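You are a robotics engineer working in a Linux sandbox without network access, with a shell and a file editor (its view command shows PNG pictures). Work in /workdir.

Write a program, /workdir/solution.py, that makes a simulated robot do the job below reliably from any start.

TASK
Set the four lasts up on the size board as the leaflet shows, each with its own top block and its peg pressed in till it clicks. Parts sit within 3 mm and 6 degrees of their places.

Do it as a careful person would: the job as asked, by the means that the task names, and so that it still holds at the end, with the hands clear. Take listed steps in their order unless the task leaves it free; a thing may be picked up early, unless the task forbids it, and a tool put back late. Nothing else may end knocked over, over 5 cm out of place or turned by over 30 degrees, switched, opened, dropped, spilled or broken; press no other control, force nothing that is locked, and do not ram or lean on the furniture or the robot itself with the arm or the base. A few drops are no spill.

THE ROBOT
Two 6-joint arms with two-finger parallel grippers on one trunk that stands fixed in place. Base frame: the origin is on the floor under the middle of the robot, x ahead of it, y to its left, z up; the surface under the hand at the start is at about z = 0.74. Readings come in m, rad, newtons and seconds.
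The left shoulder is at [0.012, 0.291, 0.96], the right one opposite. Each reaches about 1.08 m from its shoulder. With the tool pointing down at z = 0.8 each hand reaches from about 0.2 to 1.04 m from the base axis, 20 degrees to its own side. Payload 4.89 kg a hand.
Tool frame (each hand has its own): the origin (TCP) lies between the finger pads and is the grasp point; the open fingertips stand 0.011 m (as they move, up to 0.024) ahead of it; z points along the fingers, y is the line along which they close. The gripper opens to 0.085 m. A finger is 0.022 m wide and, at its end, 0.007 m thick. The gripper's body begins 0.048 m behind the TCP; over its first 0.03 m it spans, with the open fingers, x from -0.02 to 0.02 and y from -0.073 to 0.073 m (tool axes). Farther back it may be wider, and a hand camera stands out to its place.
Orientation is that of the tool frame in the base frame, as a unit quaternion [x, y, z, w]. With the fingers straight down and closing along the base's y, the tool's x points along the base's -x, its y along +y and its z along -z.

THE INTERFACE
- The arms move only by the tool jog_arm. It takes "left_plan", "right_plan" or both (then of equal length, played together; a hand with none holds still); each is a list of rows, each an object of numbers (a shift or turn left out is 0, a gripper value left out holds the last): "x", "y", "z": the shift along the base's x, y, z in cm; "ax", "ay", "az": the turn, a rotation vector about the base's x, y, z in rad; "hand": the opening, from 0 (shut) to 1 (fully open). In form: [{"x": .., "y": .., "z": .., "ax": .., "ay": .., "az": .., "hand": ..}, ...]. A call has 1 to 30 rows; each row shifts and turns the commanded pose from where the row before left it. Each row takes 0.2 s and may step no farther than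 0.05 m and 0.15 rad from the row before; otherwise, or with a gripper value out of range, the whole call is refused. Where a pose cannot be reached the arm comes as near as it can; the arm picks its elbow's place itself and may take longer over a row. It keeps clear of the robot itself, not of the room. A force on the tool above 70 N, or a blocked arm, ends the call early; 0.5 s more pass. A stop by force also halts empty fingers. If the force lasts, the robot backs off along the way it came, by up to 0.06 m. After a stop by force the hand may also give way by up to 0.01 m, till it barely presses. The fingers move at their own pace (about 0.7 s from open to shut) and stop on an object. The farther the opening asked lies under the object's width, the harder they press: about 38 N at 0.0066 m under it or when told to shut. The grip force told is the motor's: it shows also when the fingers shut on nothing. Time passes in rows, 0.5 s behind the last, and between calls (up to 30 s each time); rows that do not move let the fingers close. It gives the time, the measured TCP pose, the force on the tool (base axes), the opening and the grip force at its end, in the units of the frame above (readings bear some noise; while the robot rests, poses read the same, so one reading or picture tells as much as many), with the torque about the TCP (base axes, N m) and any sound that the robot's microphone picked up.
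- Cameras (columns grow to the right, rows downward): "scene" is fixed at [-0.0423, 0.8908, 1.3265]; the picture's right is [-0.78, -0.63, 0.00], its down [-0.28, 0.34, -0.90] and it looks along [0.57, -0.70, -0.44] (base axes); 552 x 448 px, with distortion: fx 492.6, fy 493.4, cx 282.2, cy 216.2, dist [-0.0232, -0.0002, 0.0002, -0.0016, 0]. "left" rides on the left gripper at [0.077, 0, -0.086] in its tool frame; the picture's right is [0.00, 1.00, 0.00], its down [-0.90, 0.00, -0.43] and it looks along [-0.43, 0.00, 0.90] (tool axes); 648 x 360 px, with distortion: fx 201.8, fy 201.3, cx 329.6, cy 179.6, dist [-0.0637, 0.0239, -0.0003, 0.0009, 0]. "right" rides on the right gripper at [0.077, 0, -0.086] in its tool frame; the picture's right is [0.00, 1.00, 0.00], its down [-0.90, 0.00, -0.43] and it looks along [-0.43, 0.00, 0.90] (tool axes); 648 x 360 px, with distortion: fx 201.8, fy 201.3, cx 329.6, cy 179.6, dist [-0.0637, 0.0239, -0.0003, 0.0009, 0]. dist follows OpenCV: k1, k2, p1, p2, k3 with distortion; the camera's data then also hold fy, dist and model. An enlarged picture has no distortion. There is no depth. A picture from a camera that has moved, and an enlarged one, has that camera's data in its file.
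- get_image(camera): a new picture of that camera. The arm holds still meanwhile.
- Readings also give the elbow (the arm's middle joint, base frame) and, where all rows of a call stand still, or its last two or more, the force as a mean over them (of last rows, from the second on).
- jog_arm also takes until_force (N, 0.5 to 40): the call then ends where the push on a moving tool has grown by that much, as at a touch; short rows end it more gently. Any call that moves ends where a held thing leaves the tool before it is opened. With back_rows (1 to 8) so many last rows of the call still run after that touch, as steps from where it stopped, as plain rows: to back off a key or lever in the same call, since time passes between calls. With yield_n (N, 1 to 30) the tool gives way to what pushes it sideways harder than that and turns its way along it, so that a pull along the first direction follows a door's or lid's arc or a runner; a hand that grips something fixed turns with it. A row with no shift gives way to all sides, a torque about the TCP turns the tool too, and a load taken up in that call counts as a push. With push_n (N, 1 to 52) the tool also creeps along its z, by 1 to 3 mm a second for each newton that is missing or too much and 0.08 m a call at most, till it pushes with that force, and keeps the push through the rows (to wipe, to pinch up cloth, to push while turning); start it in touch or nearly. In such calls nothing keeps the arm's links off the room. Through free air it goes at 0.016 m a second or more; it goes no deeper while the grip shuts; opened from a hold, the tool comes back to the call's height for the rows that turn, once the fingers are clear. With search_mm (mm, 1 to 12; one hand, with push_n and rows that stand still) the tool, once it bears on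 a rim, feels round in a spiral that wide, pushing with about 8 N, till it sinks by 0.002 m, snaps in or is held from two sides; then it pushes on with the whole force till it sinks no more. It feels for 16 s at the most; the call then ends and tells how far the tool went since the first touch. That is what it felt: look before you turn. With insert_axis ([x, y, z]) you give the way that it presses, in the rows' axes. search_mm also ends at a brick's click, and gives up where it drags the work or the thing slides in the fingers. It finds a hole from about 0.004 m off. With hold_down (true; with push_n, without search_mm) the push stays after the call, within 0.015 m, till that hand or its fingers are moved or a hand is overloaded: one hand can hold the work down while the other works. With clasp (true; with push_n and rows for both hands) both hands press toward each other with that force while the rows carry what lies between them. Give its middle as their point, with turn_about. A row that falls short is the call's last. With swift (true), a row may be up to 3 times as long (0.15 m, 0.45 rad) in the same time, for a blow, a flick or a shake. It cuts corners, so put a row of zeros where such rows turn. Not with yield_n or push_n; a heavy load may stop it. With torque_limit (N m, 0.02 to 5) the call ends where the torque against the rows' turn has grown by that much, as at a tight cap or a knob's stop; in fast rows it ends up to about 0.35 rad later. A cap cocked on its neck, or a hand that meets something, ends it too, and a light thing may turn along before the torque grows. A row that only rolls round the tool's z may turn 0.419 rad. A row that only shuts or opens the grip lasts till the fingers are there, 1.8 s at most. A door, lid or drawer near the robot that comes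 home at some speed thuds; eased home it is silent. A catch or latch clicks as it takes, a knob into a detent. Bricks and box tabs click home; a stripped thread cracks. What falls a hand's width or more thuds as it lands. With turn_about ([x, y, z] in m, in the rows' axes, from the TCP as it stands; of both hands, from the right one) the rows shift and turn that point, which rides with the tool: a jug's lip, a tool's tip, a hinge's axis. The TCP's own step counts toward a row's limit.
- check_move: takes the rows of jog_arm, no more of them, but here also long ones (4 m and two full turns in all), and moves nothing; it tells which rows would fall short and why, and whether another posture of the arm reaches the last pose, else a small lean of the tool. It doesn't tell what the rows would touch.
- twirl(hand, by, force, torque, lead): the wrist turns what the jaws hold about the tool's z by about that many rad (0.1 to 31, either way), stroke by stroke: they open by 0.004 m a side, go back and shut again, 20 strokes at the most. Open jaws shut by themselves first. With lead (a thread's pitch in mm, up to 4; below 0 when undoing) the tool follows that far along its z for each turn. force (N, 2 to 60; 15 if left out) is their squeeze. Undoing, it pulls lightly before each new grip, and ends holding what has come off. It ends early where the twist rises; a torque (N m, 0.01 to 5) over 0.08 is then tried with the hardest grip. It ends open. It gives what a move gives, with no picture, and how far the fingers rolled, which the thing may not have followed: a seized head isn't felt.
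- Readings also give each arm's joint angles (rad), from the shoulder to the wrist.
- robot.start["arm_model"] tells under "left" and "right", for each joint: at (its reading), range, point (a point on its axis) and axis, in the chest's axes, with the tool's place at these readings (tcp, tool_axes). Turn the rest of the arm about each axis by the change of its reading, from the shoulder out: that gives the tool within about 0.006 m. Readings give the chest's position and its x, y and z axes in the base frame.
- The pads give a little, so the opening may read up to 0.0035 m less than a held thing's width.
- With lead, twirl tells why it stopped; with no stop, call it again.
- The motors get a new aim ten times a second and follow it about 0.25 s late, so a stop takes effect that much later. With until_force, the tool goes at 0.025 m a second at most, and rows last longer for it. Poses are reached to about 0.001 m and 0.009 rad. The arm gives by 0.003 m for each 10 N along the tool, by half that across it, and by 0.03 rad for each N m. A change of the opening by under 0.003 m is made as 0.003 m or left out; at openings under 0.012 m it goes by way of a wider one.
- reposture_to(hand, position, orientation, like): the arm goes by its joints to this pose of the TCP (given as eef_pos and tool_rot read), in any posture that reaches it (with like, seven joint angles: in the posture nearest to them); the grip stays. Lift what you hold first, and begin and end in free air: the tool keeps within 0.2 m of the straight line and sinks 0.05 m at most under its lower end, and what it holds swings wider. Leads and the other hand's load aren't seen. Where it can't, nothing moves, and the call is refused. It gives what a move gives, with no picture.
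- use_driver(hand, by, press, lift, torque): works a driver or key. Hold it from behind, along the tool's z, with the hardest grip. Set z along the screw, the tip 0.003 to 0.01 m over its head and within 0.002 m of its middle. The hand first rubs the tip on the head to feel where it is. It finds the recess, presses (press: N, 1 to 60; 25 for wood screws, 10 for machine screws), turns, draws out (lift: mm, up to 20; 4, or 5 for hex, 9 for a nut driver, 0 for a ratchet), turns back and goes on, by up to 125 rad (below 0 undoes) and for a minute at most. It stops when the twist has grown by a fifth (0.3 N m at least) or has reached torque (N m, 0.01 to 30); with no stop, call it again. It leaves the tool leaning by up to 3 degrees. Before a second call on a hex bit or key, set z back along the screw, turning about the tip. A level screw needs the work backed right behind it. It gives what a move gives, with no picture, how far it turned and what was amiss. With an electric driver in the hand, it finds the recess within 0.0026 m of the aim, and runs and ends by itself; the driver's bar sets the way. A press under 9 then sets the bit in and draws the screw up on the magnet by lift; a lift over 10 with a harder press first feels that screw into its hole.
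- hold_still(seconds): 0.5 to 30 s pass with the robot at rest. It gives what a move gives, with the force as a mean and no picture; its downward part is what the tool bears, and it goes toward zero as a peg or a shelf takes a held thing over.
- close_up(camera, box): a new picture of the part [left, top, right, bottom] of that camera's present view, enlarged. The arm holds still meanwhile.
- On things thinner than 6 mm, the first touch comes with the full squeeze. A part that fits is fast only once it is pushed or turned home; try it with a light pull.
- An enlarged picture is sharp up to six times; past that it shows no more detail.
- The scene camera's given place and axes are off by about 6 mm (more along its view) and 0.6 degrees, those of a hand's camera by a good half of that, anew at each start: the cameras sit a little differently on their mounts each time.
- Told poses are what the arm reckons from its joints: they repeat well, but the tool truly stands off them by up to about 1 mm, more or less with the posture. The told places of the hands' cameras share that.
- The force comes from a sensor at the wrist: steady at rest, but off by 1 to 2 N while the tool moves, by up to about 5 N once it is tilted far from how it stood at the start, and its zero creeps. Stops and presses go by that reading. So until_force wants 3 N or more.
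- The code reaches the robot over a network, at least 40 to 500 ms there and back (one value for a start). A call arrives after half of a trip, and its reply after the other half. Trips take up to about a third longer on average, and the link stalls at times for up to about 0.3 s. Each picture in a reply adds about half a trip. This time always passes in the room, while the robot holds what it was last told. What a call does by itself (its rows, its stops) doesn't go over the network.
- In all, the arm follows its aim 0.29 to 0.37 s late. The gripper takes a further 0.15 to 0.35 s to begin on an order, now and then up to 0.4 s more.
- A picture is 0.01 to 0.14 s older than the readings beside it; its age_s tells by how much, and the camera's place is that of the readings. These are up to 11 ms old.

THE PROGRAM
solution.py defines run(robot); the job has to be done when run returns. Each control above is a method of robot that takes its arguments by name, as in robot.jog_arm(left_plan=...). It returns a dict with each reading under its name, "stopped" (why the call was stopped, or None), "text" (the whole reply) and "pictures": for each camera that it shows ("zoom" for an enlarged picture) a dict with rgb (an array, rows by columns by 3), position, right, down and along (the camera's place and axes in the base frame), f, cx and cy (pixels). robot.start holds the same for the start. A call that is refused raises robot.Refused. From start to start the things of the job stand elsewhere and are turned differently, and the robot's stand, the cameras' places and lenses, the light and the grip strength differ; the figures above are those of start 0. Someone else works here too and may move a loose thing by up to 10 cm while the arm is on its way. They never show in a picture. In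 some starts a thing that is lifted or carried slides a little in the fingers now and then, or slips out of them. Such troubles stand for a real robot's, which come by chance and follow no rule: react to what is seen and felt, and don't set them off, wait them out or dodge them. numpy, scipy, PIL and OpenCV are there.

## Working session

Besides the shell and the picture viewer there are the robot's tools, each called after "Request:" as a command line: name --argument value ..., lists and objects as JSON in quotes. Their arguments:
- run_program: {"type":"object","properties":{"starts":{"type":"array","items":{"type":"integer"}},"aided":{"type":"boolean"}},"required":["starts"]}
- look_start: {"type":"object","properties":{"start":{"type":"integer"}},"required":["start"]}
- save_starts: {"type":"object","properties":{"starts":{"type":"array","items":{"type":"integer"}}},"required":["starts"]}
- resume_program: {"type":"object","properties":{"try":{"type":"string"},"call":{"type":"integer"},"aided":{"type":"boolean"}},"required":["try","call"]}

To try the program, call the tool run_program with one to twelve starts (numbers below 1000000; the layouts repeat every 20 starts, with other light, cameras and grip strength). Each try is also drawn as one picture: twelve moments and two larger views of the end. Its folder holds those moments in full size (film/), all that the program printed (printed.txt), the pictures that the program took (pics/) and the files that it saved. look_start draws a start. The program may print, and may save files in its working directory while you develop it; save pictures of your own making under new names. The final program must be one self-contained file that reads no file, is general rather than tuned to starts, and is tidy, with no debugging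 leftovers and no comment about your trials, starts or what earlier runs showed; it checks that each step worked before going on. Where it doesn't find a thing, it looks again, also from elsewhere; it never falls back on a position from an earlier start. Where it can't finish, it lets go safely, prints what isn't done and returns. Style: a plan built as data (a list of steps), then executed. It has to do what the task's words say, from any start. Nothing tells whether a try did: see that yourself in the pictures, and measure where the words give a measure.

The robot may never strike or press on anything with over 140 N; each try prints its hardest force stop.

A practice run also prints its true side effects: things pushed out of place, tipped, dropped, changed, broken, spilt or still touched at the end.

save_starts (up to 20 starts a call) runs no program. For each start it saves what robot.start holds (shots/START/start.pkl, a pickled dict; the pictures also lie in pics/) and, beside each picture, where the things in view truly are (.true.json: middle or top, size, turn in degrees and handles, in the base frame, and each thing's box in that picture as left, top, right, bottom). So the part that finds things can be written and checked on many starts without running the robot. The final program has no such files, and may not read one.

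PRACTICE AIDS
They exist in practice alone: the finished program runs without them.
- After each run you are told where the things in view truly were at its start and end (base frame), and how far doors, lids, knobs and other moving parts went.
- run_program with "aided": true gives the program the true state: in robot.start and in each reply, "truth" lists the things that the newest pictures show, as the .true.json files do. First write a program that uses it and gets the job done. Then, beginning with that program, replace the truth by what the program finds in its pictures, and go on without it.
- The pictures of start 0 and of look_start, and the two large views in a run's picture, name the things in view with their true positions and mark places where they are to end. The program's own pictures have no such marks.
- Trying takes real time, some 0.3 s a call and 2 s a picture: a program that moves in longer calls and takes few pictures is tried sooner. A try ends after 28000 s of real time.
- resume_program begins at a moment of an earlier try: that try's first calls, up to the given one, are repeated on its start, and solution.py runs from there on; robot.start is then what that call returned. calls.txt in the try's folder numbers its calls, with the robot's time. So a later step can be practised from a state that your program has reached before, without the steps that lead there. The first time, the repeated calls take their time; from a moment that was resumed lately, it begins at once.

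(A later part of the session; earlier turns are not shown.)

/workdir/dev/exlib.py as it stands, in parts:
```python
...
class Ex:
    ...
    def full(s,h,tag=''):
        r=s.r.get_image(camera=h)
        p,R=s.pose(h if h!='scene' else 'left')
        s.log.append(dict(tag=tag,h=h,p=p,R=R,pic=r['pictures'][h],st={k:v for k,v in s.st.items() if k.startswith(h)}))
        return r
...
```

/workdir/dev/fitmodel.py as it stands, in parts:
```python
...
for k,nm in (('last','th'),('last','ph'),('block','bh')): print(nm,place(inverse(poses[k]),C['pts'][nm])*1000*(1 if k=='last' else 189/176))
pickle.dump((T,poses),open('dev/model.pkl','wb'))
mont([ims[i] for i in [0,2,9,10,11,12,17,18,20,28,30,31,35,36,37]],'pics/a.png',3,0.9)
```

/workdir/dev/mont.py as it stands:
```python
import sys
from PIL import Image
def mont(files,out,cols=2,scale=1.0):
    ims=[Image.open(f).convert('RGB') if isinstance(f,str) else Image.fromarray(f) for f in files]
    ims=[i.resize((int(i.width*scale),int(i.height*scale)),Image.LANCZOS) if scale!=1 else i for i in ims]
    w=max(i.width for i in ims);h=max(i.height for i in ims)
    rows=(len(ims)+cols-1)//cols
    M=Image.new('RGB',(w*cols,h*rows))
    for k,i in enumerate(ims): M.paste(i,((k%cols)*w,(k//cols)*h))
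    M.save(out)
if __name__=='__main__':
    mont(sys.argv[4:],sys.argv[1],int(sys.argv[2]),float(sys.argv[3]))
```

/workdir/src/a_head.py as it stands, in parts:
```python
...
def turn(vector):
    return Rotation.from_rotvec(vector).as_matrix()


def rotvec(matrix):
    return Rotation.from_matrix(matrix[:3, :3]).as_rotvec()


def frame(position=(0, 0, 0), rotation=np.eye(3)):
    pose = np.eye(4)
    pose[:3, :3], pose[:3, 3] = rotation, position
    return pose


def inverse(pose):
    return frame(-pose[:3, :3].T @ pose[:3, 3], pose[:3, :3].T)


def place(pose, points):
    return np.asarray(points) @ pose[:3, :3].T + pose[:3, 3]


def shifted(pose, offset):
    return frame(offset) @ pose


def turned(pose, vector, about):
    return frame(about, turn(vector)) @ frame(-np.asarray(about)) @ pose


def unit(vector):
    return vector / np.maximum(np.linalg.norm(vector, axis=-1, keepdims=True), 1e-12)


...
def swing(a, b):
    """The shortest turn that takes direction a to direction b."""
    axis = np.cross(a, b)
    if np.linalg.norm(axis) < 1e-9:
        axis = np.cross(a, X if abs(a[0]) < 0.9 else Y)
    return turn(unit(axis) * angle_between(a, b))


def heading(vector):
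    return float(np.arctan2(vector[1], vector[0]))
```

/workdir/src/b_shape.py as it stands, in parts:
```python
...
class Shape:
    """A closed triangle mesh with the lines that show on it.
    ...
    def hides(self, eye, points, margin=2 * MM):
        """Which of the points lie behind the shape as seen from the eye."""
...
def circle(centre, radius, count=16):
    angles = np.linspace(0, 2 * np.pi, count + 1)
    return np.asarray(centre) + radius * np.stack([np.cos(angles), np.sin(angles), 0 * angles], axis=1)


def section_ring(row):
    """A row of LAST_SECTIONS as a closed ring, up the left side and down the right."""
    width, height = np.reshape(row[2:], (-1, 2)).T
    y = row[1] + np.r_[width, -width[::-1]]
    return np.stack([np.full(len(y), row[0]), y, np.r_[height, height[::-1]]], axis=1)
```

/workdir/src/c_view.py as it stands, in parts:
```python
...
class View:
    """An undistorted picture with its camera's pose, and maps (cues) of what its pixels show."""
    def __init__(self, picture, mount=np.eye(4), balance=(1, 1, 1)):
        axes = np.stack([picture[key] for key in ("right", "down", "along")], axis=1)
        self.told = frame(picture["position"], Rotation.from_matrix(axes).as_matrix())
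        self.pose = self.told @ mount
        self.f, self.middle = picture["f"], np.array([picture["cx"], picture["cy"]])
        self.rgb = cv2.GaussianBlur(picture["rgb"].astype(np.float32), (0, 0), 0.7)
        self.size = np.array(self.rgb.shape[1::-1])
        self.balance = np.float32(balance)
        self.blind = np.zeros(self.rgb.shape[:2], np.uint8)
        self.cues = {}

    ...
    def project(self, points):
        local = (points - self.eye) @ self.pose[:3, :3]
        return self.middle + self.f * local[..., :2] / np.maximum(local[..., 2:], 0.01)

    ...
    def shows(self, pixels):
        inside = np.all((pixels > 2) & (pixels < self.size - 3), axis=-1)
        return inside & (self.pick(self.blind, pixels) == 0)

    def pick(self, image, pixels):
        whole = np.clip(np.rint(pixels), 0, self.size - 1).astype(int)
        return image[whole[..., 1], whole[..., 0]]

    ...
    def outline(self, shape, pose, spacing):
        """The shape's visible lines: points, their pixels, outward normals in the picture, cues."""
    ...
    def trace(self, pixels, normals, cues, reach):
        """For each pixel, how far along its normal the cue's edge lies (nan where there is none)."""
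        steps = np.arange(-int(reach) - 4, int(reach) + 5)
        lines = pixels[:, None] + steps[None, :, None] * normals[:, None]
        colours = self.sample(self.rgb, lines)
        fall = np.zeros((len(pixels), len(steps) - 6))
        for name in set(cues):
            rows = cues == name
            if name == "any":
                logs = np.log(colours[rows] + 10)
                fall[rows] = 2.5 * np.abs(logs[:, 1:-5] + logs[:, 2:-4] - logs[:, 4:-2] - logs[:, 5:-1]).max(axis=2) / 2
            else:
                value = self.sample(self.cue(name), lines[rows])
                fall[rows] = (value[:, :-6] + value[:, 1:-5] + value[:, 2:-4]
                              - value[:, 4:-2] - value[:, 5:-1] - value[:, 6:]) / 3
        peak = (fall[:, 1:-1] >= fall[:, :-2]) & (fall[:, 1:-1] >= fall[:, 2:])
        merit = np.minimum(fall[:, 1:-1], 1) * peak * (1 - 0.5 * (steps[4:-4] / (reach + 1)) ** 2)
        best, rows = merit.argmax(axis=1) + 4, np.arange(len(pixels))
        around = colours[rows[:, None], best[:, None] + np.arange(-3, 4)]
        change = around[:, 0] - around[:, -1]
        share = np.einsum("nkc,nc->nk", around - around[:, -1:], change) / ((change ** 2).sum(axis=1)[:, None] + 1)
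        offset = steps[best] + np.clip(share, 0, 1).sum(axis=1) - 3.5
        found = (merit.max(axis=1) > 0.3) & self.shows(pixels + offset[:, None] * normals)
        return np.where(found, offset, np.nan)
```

View /workdir/pics/a.png

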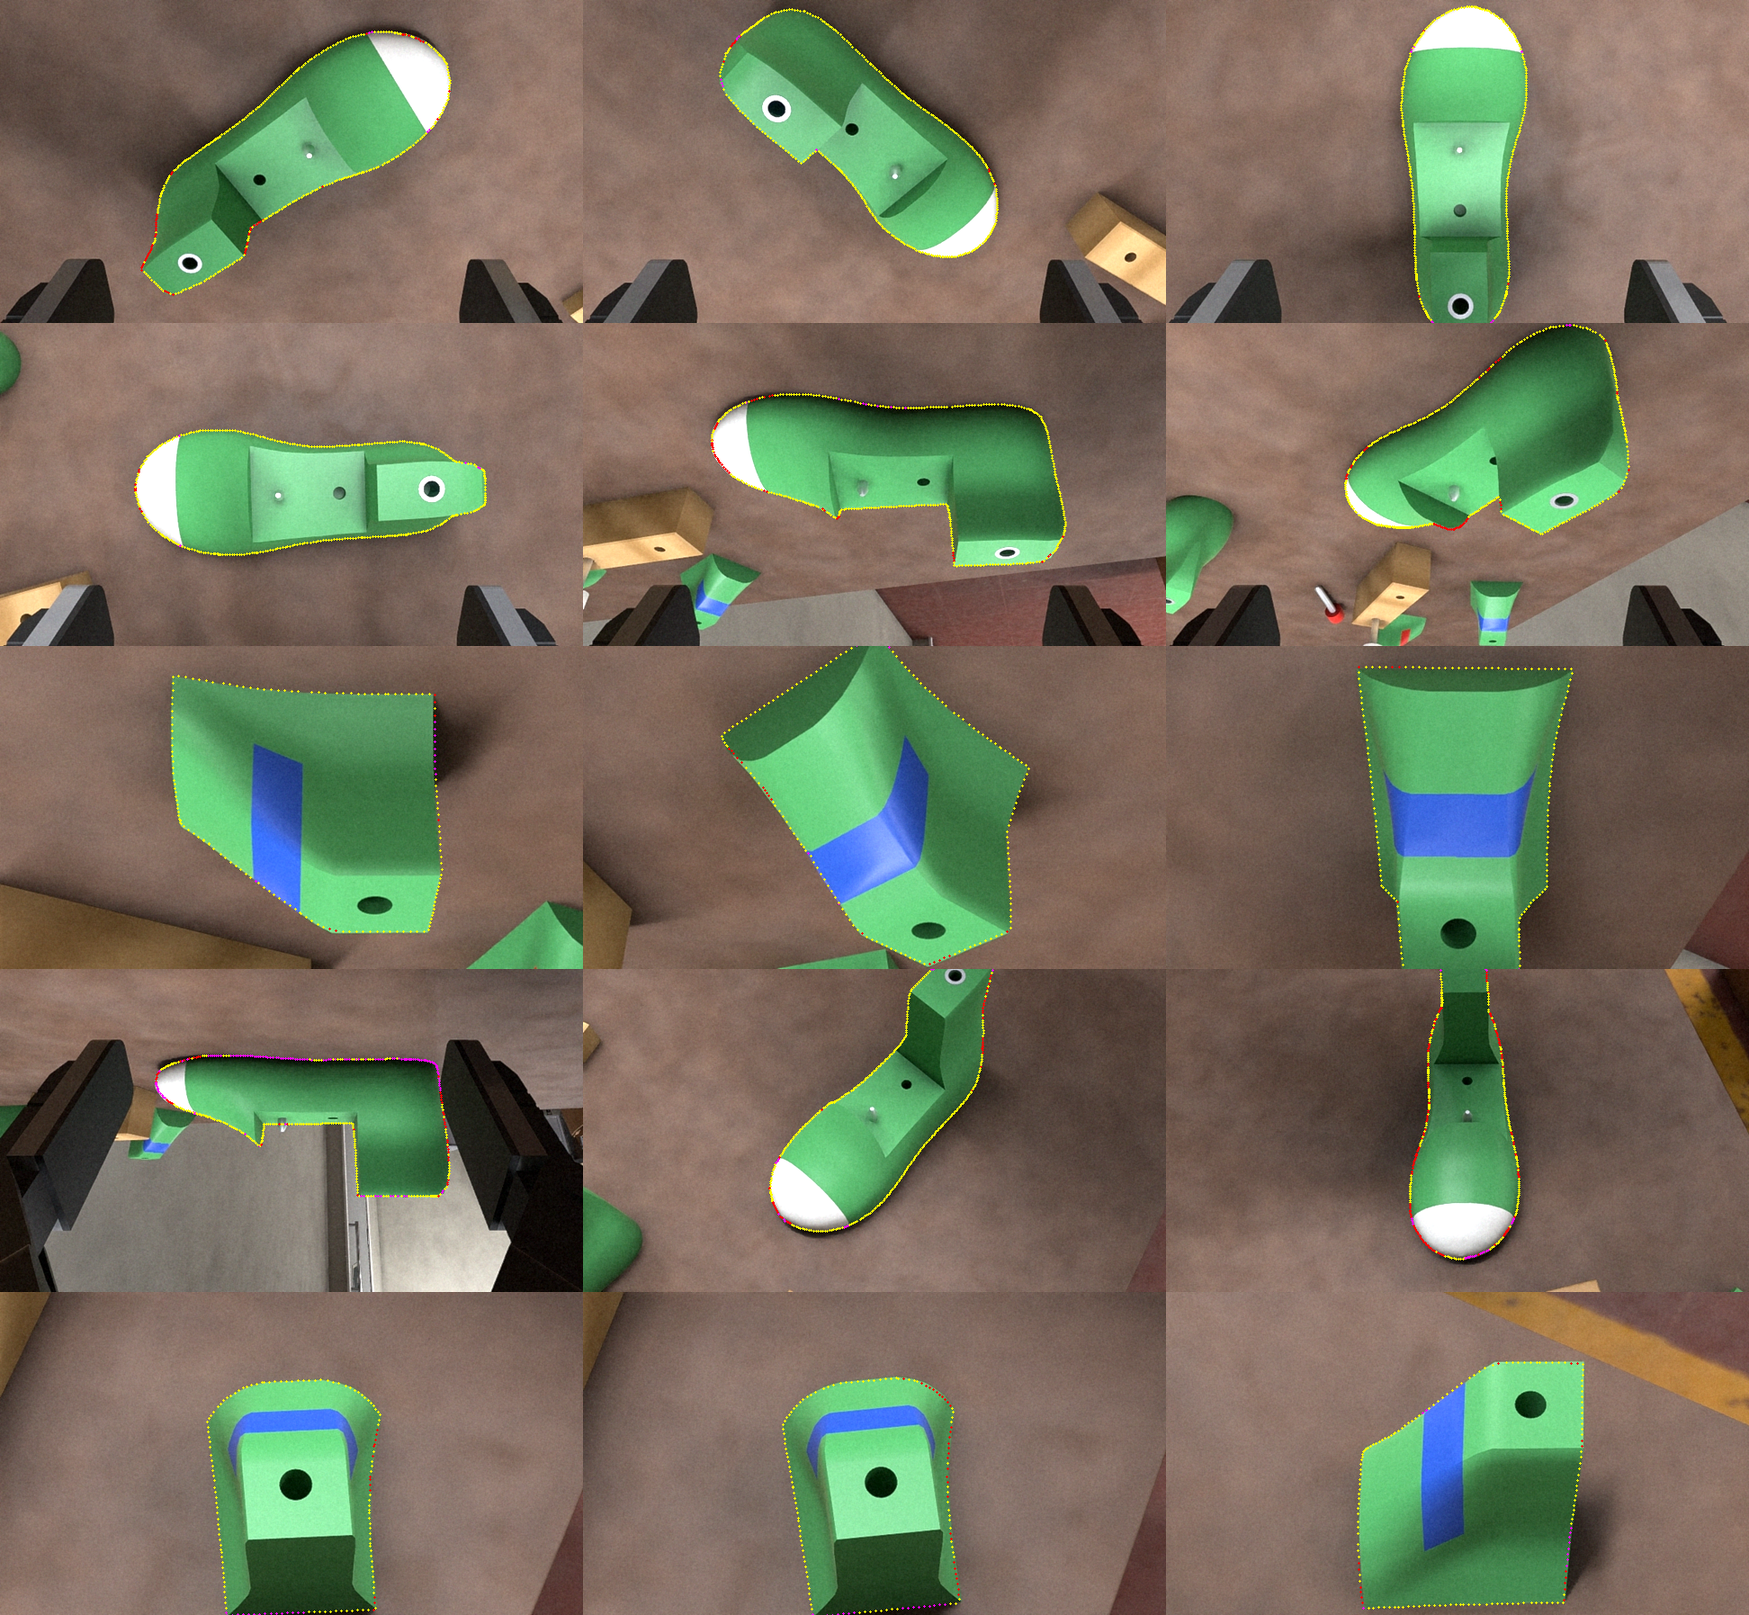

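```bash
cd /workdir; python3 - <<'E'
import pickle,numpy as np
T,_=pickle.load(open('dev/model.pkl','rb'))
rows=[]
for r in T:
    p=r[2:].reshape(-1,2)[1:].copy()
    if r[0]<50: p[0,1]=0
    if r[0]<25: p[3,1]=31.8
    p[:,0]=np.maximum(p[:,0],0.3)
    for j in range(1,len(p)): p[j,1]=max(p[j,1],p[j-1,1]+0.1)
    rows.append(np.r_[r[:2],p.ravel()])
txt='\n'.join('    ['+', '.join(f'{v+0:.1f}'.replace('-0.0','0.0') for v in r)+'],' for r in rows)
open('dev/table.txt','w').write(txt)
head='''# Sections through the largest last with its block on, from heel to toe, in mm: x, the middle's y,
# then (half width, height) from the sole up. The other sizes are scaled copies.
LAST_SECTIONS = MM * np.array([
'''+txt+'''
])
'''
open('src/b2_table.py','w').write(head)
E
cat > src/b3_parts.py <<'E'
NOTCH_BACK, STRIPE, NOTCH_FRONT, TOE_CAP = 7, 11, 14, 18    # rows of LAST_SECTIONS
SEAT, LAST_TOP = 31.8 * MM, 75.6 * MM
PEG_HOLE, THIMBLE = MM * np.array([-23.6, 2.1, 0]), MM * np.array([-62.4, 0.2, 0])
BLOCK_PLAY = 0.6 * MM
SCALE = {"white": 1.0, "blue": 176 / 189, "yellow": 163 / 189, "red": 150 / 189}
HEAD_RADIUS, HEAD_LENGTH, SHAFT_RADIUS, PEG_BITE = 8 * MM, 15 * MM, 3 * MM, 10 * MM
BOARD_SIZE, POCKET_DEPTH, POCKET_PLAY = MM * np.array([235.5, 359.2, 14]), 4 * MM, 0.6 * MM
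DOT_X, DOT_RADIUS, DOT_SHIFT, HEEL_X = 16.5 * MM, 9.0 * MM, 13.5 * MM, 36.0 * MM
POCKET_Y = {"white": -131.7 * MM, "blue": -41.6 * MM, "yellow": 46.4 * MM, "red": 131.6 * MM}
HOLDER_SIZE, HOLDER_HOLE, HOLDER_FLOOR = MM * np.array([100, 30, 36]), 28 * MM, 5 * MM
LEAFLET_SIZE = np.array([0.193, 0.42, 0.265])


def last_rings(colour, first, final, levels=slice(None)):
    return np.array([section_ring(np.r_[row[:2], row[2:].reshape(-1, 2)[levels].ravel()])
                     for row in SCALE[colour] * LAST_SECTIONS[first:final + 1]])


def paint_border(ring, toward):
    """Marks along an open run of a ring, between green and a colour that lies toward +x or -x."""
    line = ring if toward > 0 else ring[::-1]
    return [(np.linspace(a, b, 2 + int(np.linalg.norm(b - a) / (2 * MM))),
             unit(np.cross(b - a, toward * X)), "green") for a, b in zip(line, line[1:])]


def last_shape(colour):
    """Origin: the middle of the sole; x toward the toe."""
    scale, final = SCALE[colour], len(LAST_SECTIONS) - 1
    fore = last_rings(colour, NOTCH_FRONT, final)
    thimble = scale * (THIMBLE + LAST_TOP * Z)
    return Shape(
        [(last_rings(colour, 0, NOTCH_BACK), NOTCH_BACK * ["green"]),
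         (last_rings(colour, NOTCH_BACK, NOTCH_FRONT, slice(4)), (NOTCH_FRONT - NOTCH_BACK) * ["green"]),
         (fore, (TOE_CAP - NOTCH_FRONT) * ["green"] + (final - TOE_CAP) * [colour])],
        [(circle(thimble, 6 * MM)[::-1], Z, "green"),
         (circle(thimble, 3.8 * MM)[::-1], Z, "light"),
         (circle(scale * (PEG_HOLE + SEAT * Z), 3.4 * MM)[::-1], Z, "light")]
        + paint_border(fore[TOE_CAP - NOTCH_FRONT], 1))


def block_shape(colour):
    """It shares its last's frame: seated, both have the same pose."""
    rings = last_rings(colour, NOTCH_BACK, NOTCH_FRONT, slice(3, None))
    rings[0, :, 0] += BLOCK_PLAY
    rings[-1, :, 0] -= BLOCK_PLAY
    stripe, paints = STRIPE - NOTCH_BACK, (len(rings) - 1) * ["green"]
    paints[stripe] = ["green"] + 7 * [colour] + 2 * ["green"]
    return Shape([(rings, paints)],
                 [(circle(SCALE[colour] * (PEG_HOLE + LAST_TOP * Z), 3.7 * MM, 24)[::-1], Z, "light")]
                 + paint_border(rings[stripe, 1:-1], 1) + paint_border(rings[stripe + 1, 1:-1], -1))


def shaft_length(colour):
    return SCALE[colour] * (LAST_TOP - SEAT) + PEG_BITE


def peg_shape(colour):
    """Origin: the underside of the head; z from the tip toward the head."""
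    length = shaft_length(colour)
    shaft = [(1.2 * MM, -length), (SHAFT_RADIUS, 3.5 * MM - length), (SHAFT_RADIUS, 0)]
    head = [(HEAD_RADIUS, 0), (HEAD_RADIUS, HEAD_LENGTH - 1.4 * MM), (HEAD_RADIUS - 1.2 * MM, HEAD_LENGTH)]
    return Shape([([circle(z * Z, radius, 24)[:-1] for radius, z in profile], 2 * [paint])
                  for profile, paint in ((shaft, "steel"), (head, colour))])


def prism(corners, height, paint, marks=()):
    """An upright prism over an anticlockwise polygon."""
    base = np.c_[corners, np.zeros(len(corners))]
    return Shape([([base, base + height * Z], [paint])], marks)


def rectangle(x0, x1, y0, y1):
    return np.array([(x0, y0), (x1, y0), (x1, y1), (x0, y1)])


def pocket_pose(colour):
    """Where a last sits, in the board's frame."""
    return frame((HEEL_X - SCALE[colour] * LAST_SECTIONS[0, 0], POCKET_Y[colour], BOARD_SIZE[2] - POCKET_DEPTH))


def dot_place(colour):
    return np.array([DOT_X, POCKET_Y[colour] + DOT_SHIFT, BOARD_SIZE[2]])


def board_shape():
    """Origin: the foot of the near edge's middle; x toward the toes."""
    length, width, height = BOARD_SIZE
    marks = []
    for colour in COLOURS:
        rows = SCALE[colour] * LAST_SECTIONS
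        half = rows[:, 2::2].max(axis=1)
        rim = np.c_[np.r_[rows[:, 0], rows[::-1, 0]], np.r_[rows[:, 1] + half, (rows[:, 1] - half)[::-1]]]
        run = unit(np.roll(rim, -1, axis=0) - np.roll(rim, 1, axis=0))
        rim = np.c_[rim + POCKET_PLAY * run[:, ::-1] * (-1, 1), np.full(len(rim), POCKET_DEPTH)]
        marks += [(place(pocket_pose(colour), np.vstack([rim, rim[:1]])), Z, "light"),
                  (circle(dot_place(colour), DOT_RADIUS, 20), Z, "any")]
    return prism(rectangle(0, length, -width / 2, width / 2), height, "none", marks)


def holder_shape():
    """Origin: the middle of its foot; x along its two holes."""
    length, width, height = HOLDER_SIZE
    return prism(rectangle(-length / 2, length / 2, -width / 2, width / 2), height, "any",
                 [(circle((x, 0, height), 3.5 * MM)[::-1], Z, "light") for x in (-HOLDER_HOLE, HOLDER_HOLE)])


def leaflet_shape():
    """Origin: the middle of its front edge on the table; it leans toward +x."""
    depth, width, height = LEAFLET_SIZE
    sheet = np.c_[rectangle(0, np.hypot(depth, height), -width / 2, width / 2), np.zeros(4)]
    sheet = sheet @ turn(-Y * np.arctan2(height, depth)).T
    return Shape([([sheet + 2 * MM * X, sheet], ["light"])])


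E
cat > src/d_fit.py <<'E'
# ---------------------------------------------------------------- fitting shapes to pictures

Edges = namedtuple("Edges", "points misses slopes expected pixel")
Fit = namedtuple("Fit", "pose score seen")


def freedom(shifts, turns, axes=np.eye(3)):
    """The twists that a fit may use: how far a thing may lie off along and about each of the axes."""
    return np.block([[np.diag(shifts) @ axes.T, np.zeros((3, 3))], [np.zeros((3, 3)), np.diag(turns) @ axes.T]])


ON_TABLE = freedom((0.03, 0.03, 0.3 * MM), (0.002, 0.002, 0.5))
ANY_WAY = freedom((0.03, 0.03, 3 * MM), (0.1, 0.1, 0.5))


def match_edges(view, shape, pose, reach, cover=()):
    """Pairs the shape's lines with the picture's edges within reach; cover: things that may hide them."""
    pixel = max(view.depth(place(pose, shape.centre)), 0.05) / view.f
    points, pixels, normals, cues = view.outline(shape, pose, max(3 * pixel, shape.radius / 28))
    points = place(pose, points)
    drawn = cues != "none"
    keep = drawn & view.shows(pixels) & ~view.behind_hand(points)
    for other, other_pose in cover:
        back = inverse(other_pose)
        keep[keep] = ~other.hides(place(back, view.eye), place(back, points[keep]))
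    points, pixels, normals, cues = points[keep], pixels[keep], normals[keep], cues[keep]
    offsets = view.trace(pixels, normals, cues, max(reach / pixel, 2)) if keep.any() else np.zeros(0)
    slant = np.einsum("ij,ij->i", normals, pixels - view.middle) / view.f
    slopes = normals @ view.pose[:3, :2].T - slant[:, None] * view.pose[:3, 2]
    return Edges(points, offsets * view.depth(points) / view.f, slopes, drawn.sum(), pixel)


def robust_solve(jacobian, misses, scale, so_far):
    """The step, in units of the prior, that best closes the misses; outliers count little."""
    step = np.zeros(jacobian.shape[1])
    for width in (2 * scale, scale, scale, 0.6 * scale):
        weights = (1 + ((misses - jacobian @ step) / width) ** 2) ** -1.5 / (0.3 * MM) ** 2 * min(1, 60 / len(misses))
        weighted = jacobian.T * weights
        step = np.linalg.solve(weighted @ jacobian + np.eye(len(step)), weighted @ misses - so_far)
    return step


def fit(shape, pose, views, twists=ON_TABLE, reaches=(8, 5, 3, 2, 1.2), cover=()):
    """Moves the shape onto the edges in the views. score: the share of its lines in view that lie on one."""
    so_far = np.zeros(len(twists))
    for reach in MM * np.array(reaches):
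        centre = place(pose, shape.centre)
        matches = [match_edges(view, shape, pose, reach, cover) for view in views]
        points, misses, slopes = (np.concatenate([match[k] for match in matches]) for k in range(3))
        found = ~np.isnan(misses)
        if found.sum() < 8:
            return Fit(pose, 0.0, 0.0)
        pixel = max(match.pixel for match in matches)
        jacobian = np.c_[slopes, np.cross(points - centre, slopes)][found] @ twists.T
        step = robust_solve(jacobian, misses[found], max(reach / 2, pixel), so_far)
        so_far += step
        twist = step @ twists
        pose = shifted(turned(pose, twist[3:], centre), twist[:3])
    close = np.abs(misses[found] - jacobian @ step) < max(0.7 * MM, 1.2 * pixel)
    return Fit(pose, close.sum() / len(misses), len(misses) / sum(match.expected for match in matches))


def calibrate(shape, pose, views):
    """From views of a fixed shape: its pose, and the camera's true pose in its told one."""
    mount, so_far = np.eye(4), np.zeros(12)
    spread = np.r_[0.03, 0.03, 0.5 * MM, 0.002, 0.002, 0.2, 3 * [6 * MM], 3 * [0.01]]
    for reach in MM * np.array([12, 10, 6, 4, 2, 1.5, 1.5]):
        centre, rows, misses, expected = place(pose, shape.centre), [], [], 0
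        for view in views:
            view.pose = view.told @ mount
            edges = match_edges(view, shape, pose, reach)
            found = ~np.isnan(edges.misses)
            points, slopes, axes = edges.points[found], edges.slopes[found], view.pose[:3, :3]
            rows.append(np.c_[slopes, np.cross(points - centre, slopes),
                              -slopes @ axes, -np.cross(points - view.eye, slopes) @ axes] * spread)
            misses.append(edges.misses[found])
            expected += len(found)
        misses = np.concatenate(misses)
        if len(misses) < 100:
            return Fit(pose, 0.0, 0.0), mount
        step = robust_solve(np.vstack(rows), misses, max(reach / 2, MM), so_far)
        so_far += step
        step = step * spread
        pose = shifted(turned(pose, step[3:6], centre), step[:3])
        mount = mount @ frame(step[6:9], turn(step[9:]))
    return Fit(pose, np.sum(np.abs(misses) < 1.2 * MM) / expected, 1.0), mount


E
python3 - <<'E'
import re
s=open('/workdir/src/c_view.py').read()
s=s.replace('''        self.blind = np.zeros(self.rgb.shape[:2], np.uint8)
''','''        self.tool, self.fingers = np.eye(4), ()
''').replace('''        inside = np.all((pixels > 2) & (pixels < self.size - 3), axis=-1)
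        return inside & (self.pick(self.blind, pixels) == 0)
''','''        return np.all((pixels > 2) & (pixels < self.size - 3), axis=-1)

    def behind_hand(self, points):
        back = inverse(self.tool)
        eye = place(back, self.eye)
        rays = place(back, points) - eye + 1e-9
        hidden = np.zeros(len(points), bool)
        for low, high in self.fingers:
            near, far = np.sort([(low - MM - eye) / rays, (high + MM - eye) / rays], axis=0)
            hidden |= (near.max(axis=1) < np.minimum(far.min(axis=1), 1)) & (far.min(axis=1) > 0)
        return hidden
''').replace('''            if name == "any":''','''            if name in ("any", "steel", "white"):''')
open('/workdir/src/c_view.py','w').write(s)
E
cat > dev/lib.py <<'E'
import glob,sys,pickle,time
sys.path.insert(0,'/workdir/dev')
from mont import mont
for _f in sorted(glob.glob('/workdir/src/*.py')): exec(compile(open(_f).read(),_f,'exec'))
np.set_printoptions(suppress=True,linewidth=200,precision=4)
def draw(view,items,gain=None,im=None):
    if im is None:
        im=view.rgb; im=np.clip(im*(gain or 110/np.median(im.max(2))*0.9),0,255).astype(np.uint8)
    for shape,pose in items:
        e=match_edges(view,shape,pose,1.5*MM)
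        for p,q in zip(view.project(e.points),e.misses):
            cv2.circle(im,(int(p[0]*8),int(p[1]*8)),8,(255,0,255) if np.isnan(q) else (255,255,0) if abs(q)<max(0.7*MM,1.2*e.pixel) else (255,0,0),-1,cv2.LINE_AA,3)
    return im
E
cat > dev/fitboard.py <<'E'
exec(open('dev/lib.py').read())
C=pickle.load(open('dev/cal1.pkl','rb'))
LOG=[l for f in ['003','005'] for l in pickle.load(open(f'runs/{f}_start0/log.pkl','rb')) if l['tag']!='full']
for l in LOG:
    x=C['X'][l['h']]; l['v']=View(l['pic'],frame(x[:3],turn(x[3:6])))
B=board_shape(); P0=frame([0.5305-DOT_X,0.0409,0.7403])
vs=[l['v'] for l in LOG if l['tag']=='board']
f=fit(B,P0,vs); print(f)
# per-feature residuals in the board frame
acc={}
for v in vs:
    g=fit(B,f.pose,[v],freedom((.003,.003,.003),(.003,.003,.003)),(2,1.5))
    e=match_edges(v,B,g.pose,2*MM); q=place(inverse(g.pose),e.points); ok=~np.isnan(e.misses)
    for c in COLOURS:
        for nm,m in (('dot',np.linalg.norm(q-dot_place(c),axis=1)<0.011),('pocket',(q[:,0]>0.03)&(abs(q[:,1]-POCKET_Y[c])<0.042))):
            m=m&ok; acc.setdefault((c,nm),[]).append(np.c_[e.slopes[m,:2],np.linalg.norm(e.slopes[m,:2],axis=1),e.slopes[m,0]*(q[m,0]-pocket_pose(c)[0,3])/0.1*(nm=='pocket'),e.misses[m]*1000])
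for k,a in acc.items():
    a=np.vstack(a); x=np.linalg.lstsq(a[:,:4],a[:,4],rcond=None)[0]; print(k,len(a),'dx dy grow stretch',x.round(2),'rms',np.std(a[:,4]-a[:,:4]@x).round(2))
for h in HANDS:
    w=[View(l['pic']) for l in LOG if l['tag']=='board' and l['h']==h]
    for sub in (w,w[-12:][::2]):
        t=time.time(); g,m=calibrate(B,shifted(P0,[.004,-.003,0]),sub); print(h,g.pose[:3,3],g.score,m[:3,3]*1000,np.degrees(rotvec(m)),time.time()-t)
ims=[draw(vs[1],[(B,f.pose)]),draw(vs[7],[(B,f.pose)])]
S=last_shape('white'); K=block_shape('blue')
for tag,S,P in (('last',S,frame([.481,.445,.74],turn(Z*np.radians(-14)))),('block',K,frame([.669,.58,.74],turn(Z*np.radians(-154)))@frame([.006,-.002,-SEAT*SCALE['blue']]))):
    out=[]
    for l in LOG:
        if l['tag']==tag:
            t=time.time(); g=fit(S,shifted(P,[.003,-.003,0]),[l['v']]); out.append(np.r_[(g.pose[:3,3]-P[:3,3])*1000,np.degrees(heading(g.pose[:,0])),g.score,g.seen,time.time()-t])
            if len(out) in (2,10): ims.append(draw(l['v'],[(S,g.pose)]))
    print(tag,np.mean(out,0),'\n',np.std(out,0))
v=[l['v'] for l in LOG if l['tag']=='peg']; PG=peg_shape('red'); PW=peg_shape('white'); H=holder_shape()
a=unit(np.array([.85,.52,.115])); g=fit(PG,frame([.766,.45,.748],swing(Z,a)),v,ANY_WAY); print(g.pose[:3,2:].T,g[1:])
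g2=fit(PW,frame([.695,.473,.799]),v,ANY_WAY); print(g2.pose[:3,2:].T,g2[1:]); g3=fit(H,frame([.666,.473,.74]),v); print(g3.pose[:3,3],g3[1:])
ims+=[draw(v[i],[(PG,g.pose),(PW,g2.pose),(H,g3.pose)]) for i in (0,1,4)]
mont(ims,'pics/a.png',3)
E
python3 dev/fitboard.py
```

```text
Fit(pose=array([[ 1.    ,  0.0009,  0.0003,  0.5138],
       [-0.0009,  1.    , -0.0005,  0.0408],
       [-0.0003,  0.0005,  1.    ,  0.7402],
       [ 0.    ,  0.    ,  0.    ,  1.    ]]), score=np.float64(0.9756814537680385), seen=np.float64(0.944949494949495))
('white', 'dot') 560 dx dy grow stretch [ 0.36 -0.09  0.17  0.  ] rms 0.12
('white', 'pocket') 1072 dx dy grow stretch [-0.13  0.1  -0.06  0.24] rms 0.24
('blue', 'dot') 600 dx dy grow stretch [ 0.29 -0.06 -0.03  0.  ] rms 0.1
('blue', 'pocket') 1357 dx dy grow stretch [-0.18 -0.03 -0.11  0.29] rms 0.18
('yellow', 'dot') 600 dx dy grow stretch [0.12 0.07 0.02 0.  ] rms 0.12
('yellow', 'pocket') 1380 dx dy grow stretch [-0.32  0.04 -0.15  0.13] rms 0.18
('red', 'dot') 560 dx dy grow stretch [ 0.08 -0.04  0.05  0.  ] rms 0.14
('red', 'pocket') 1244 dx dy grow stretch [-0.3  -0.06 -0.19  0.24] rms 0.21
left [0.514  0.0406 0.7405] 0.9843470483005367 [ 5.2938 -3.2873  4.3663] [-0.0326  0.1815 -0.2291] 0.35913968086242676
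left [0.514  0.0407 0.7406] 0.9959100204498977 [ 4.6189 -3.0785  4.3083] [-0.0089  0.2855 -0.1637] 0.052700042724609375
right [0.5134 0.0413 0.7397] 0.9813953488372092 [-0.0902 -2.5159 -5.5973] [-0.2971  0.1596  0.0359] 0.17170405387878418
right [0.5134 0.0414 0.7398] 0.9921156373193167 [-0.1204 -2.4431 -5.8294] [-0.2895  0.1822  0.0197] 0.0519566535949707
last [  0.0593   0.0195   0.2293 -14.041    0.8033   0.9645   0.0189] 
 [0.3246 0.2177 0.1619 0.2225 0.0246 0.0567 0.0033]
block [   0.044    -0.7173    0.3631 -154.697     0.7695    0.977     0.0212] 
 [0.2828 0.1977 0.1236 0.1267 0.0244 0.0314 0.0011]
[[0.8083 0.5781 0.1119]
 [0.7654 0.4507 0.7482]] (np.float64(0.875), np.float64(0.9094412331406551))
[[-0.0205 -0.001   0.9998]
 [ 0.6949  0.4736  0.7997]] (np.float64(0.6810126582278481), np.float64(1.0))
[0.6668 0.4736 0.7401] (np.float64(0.8517200474495848), np.float64(0.8744813278008299))
```

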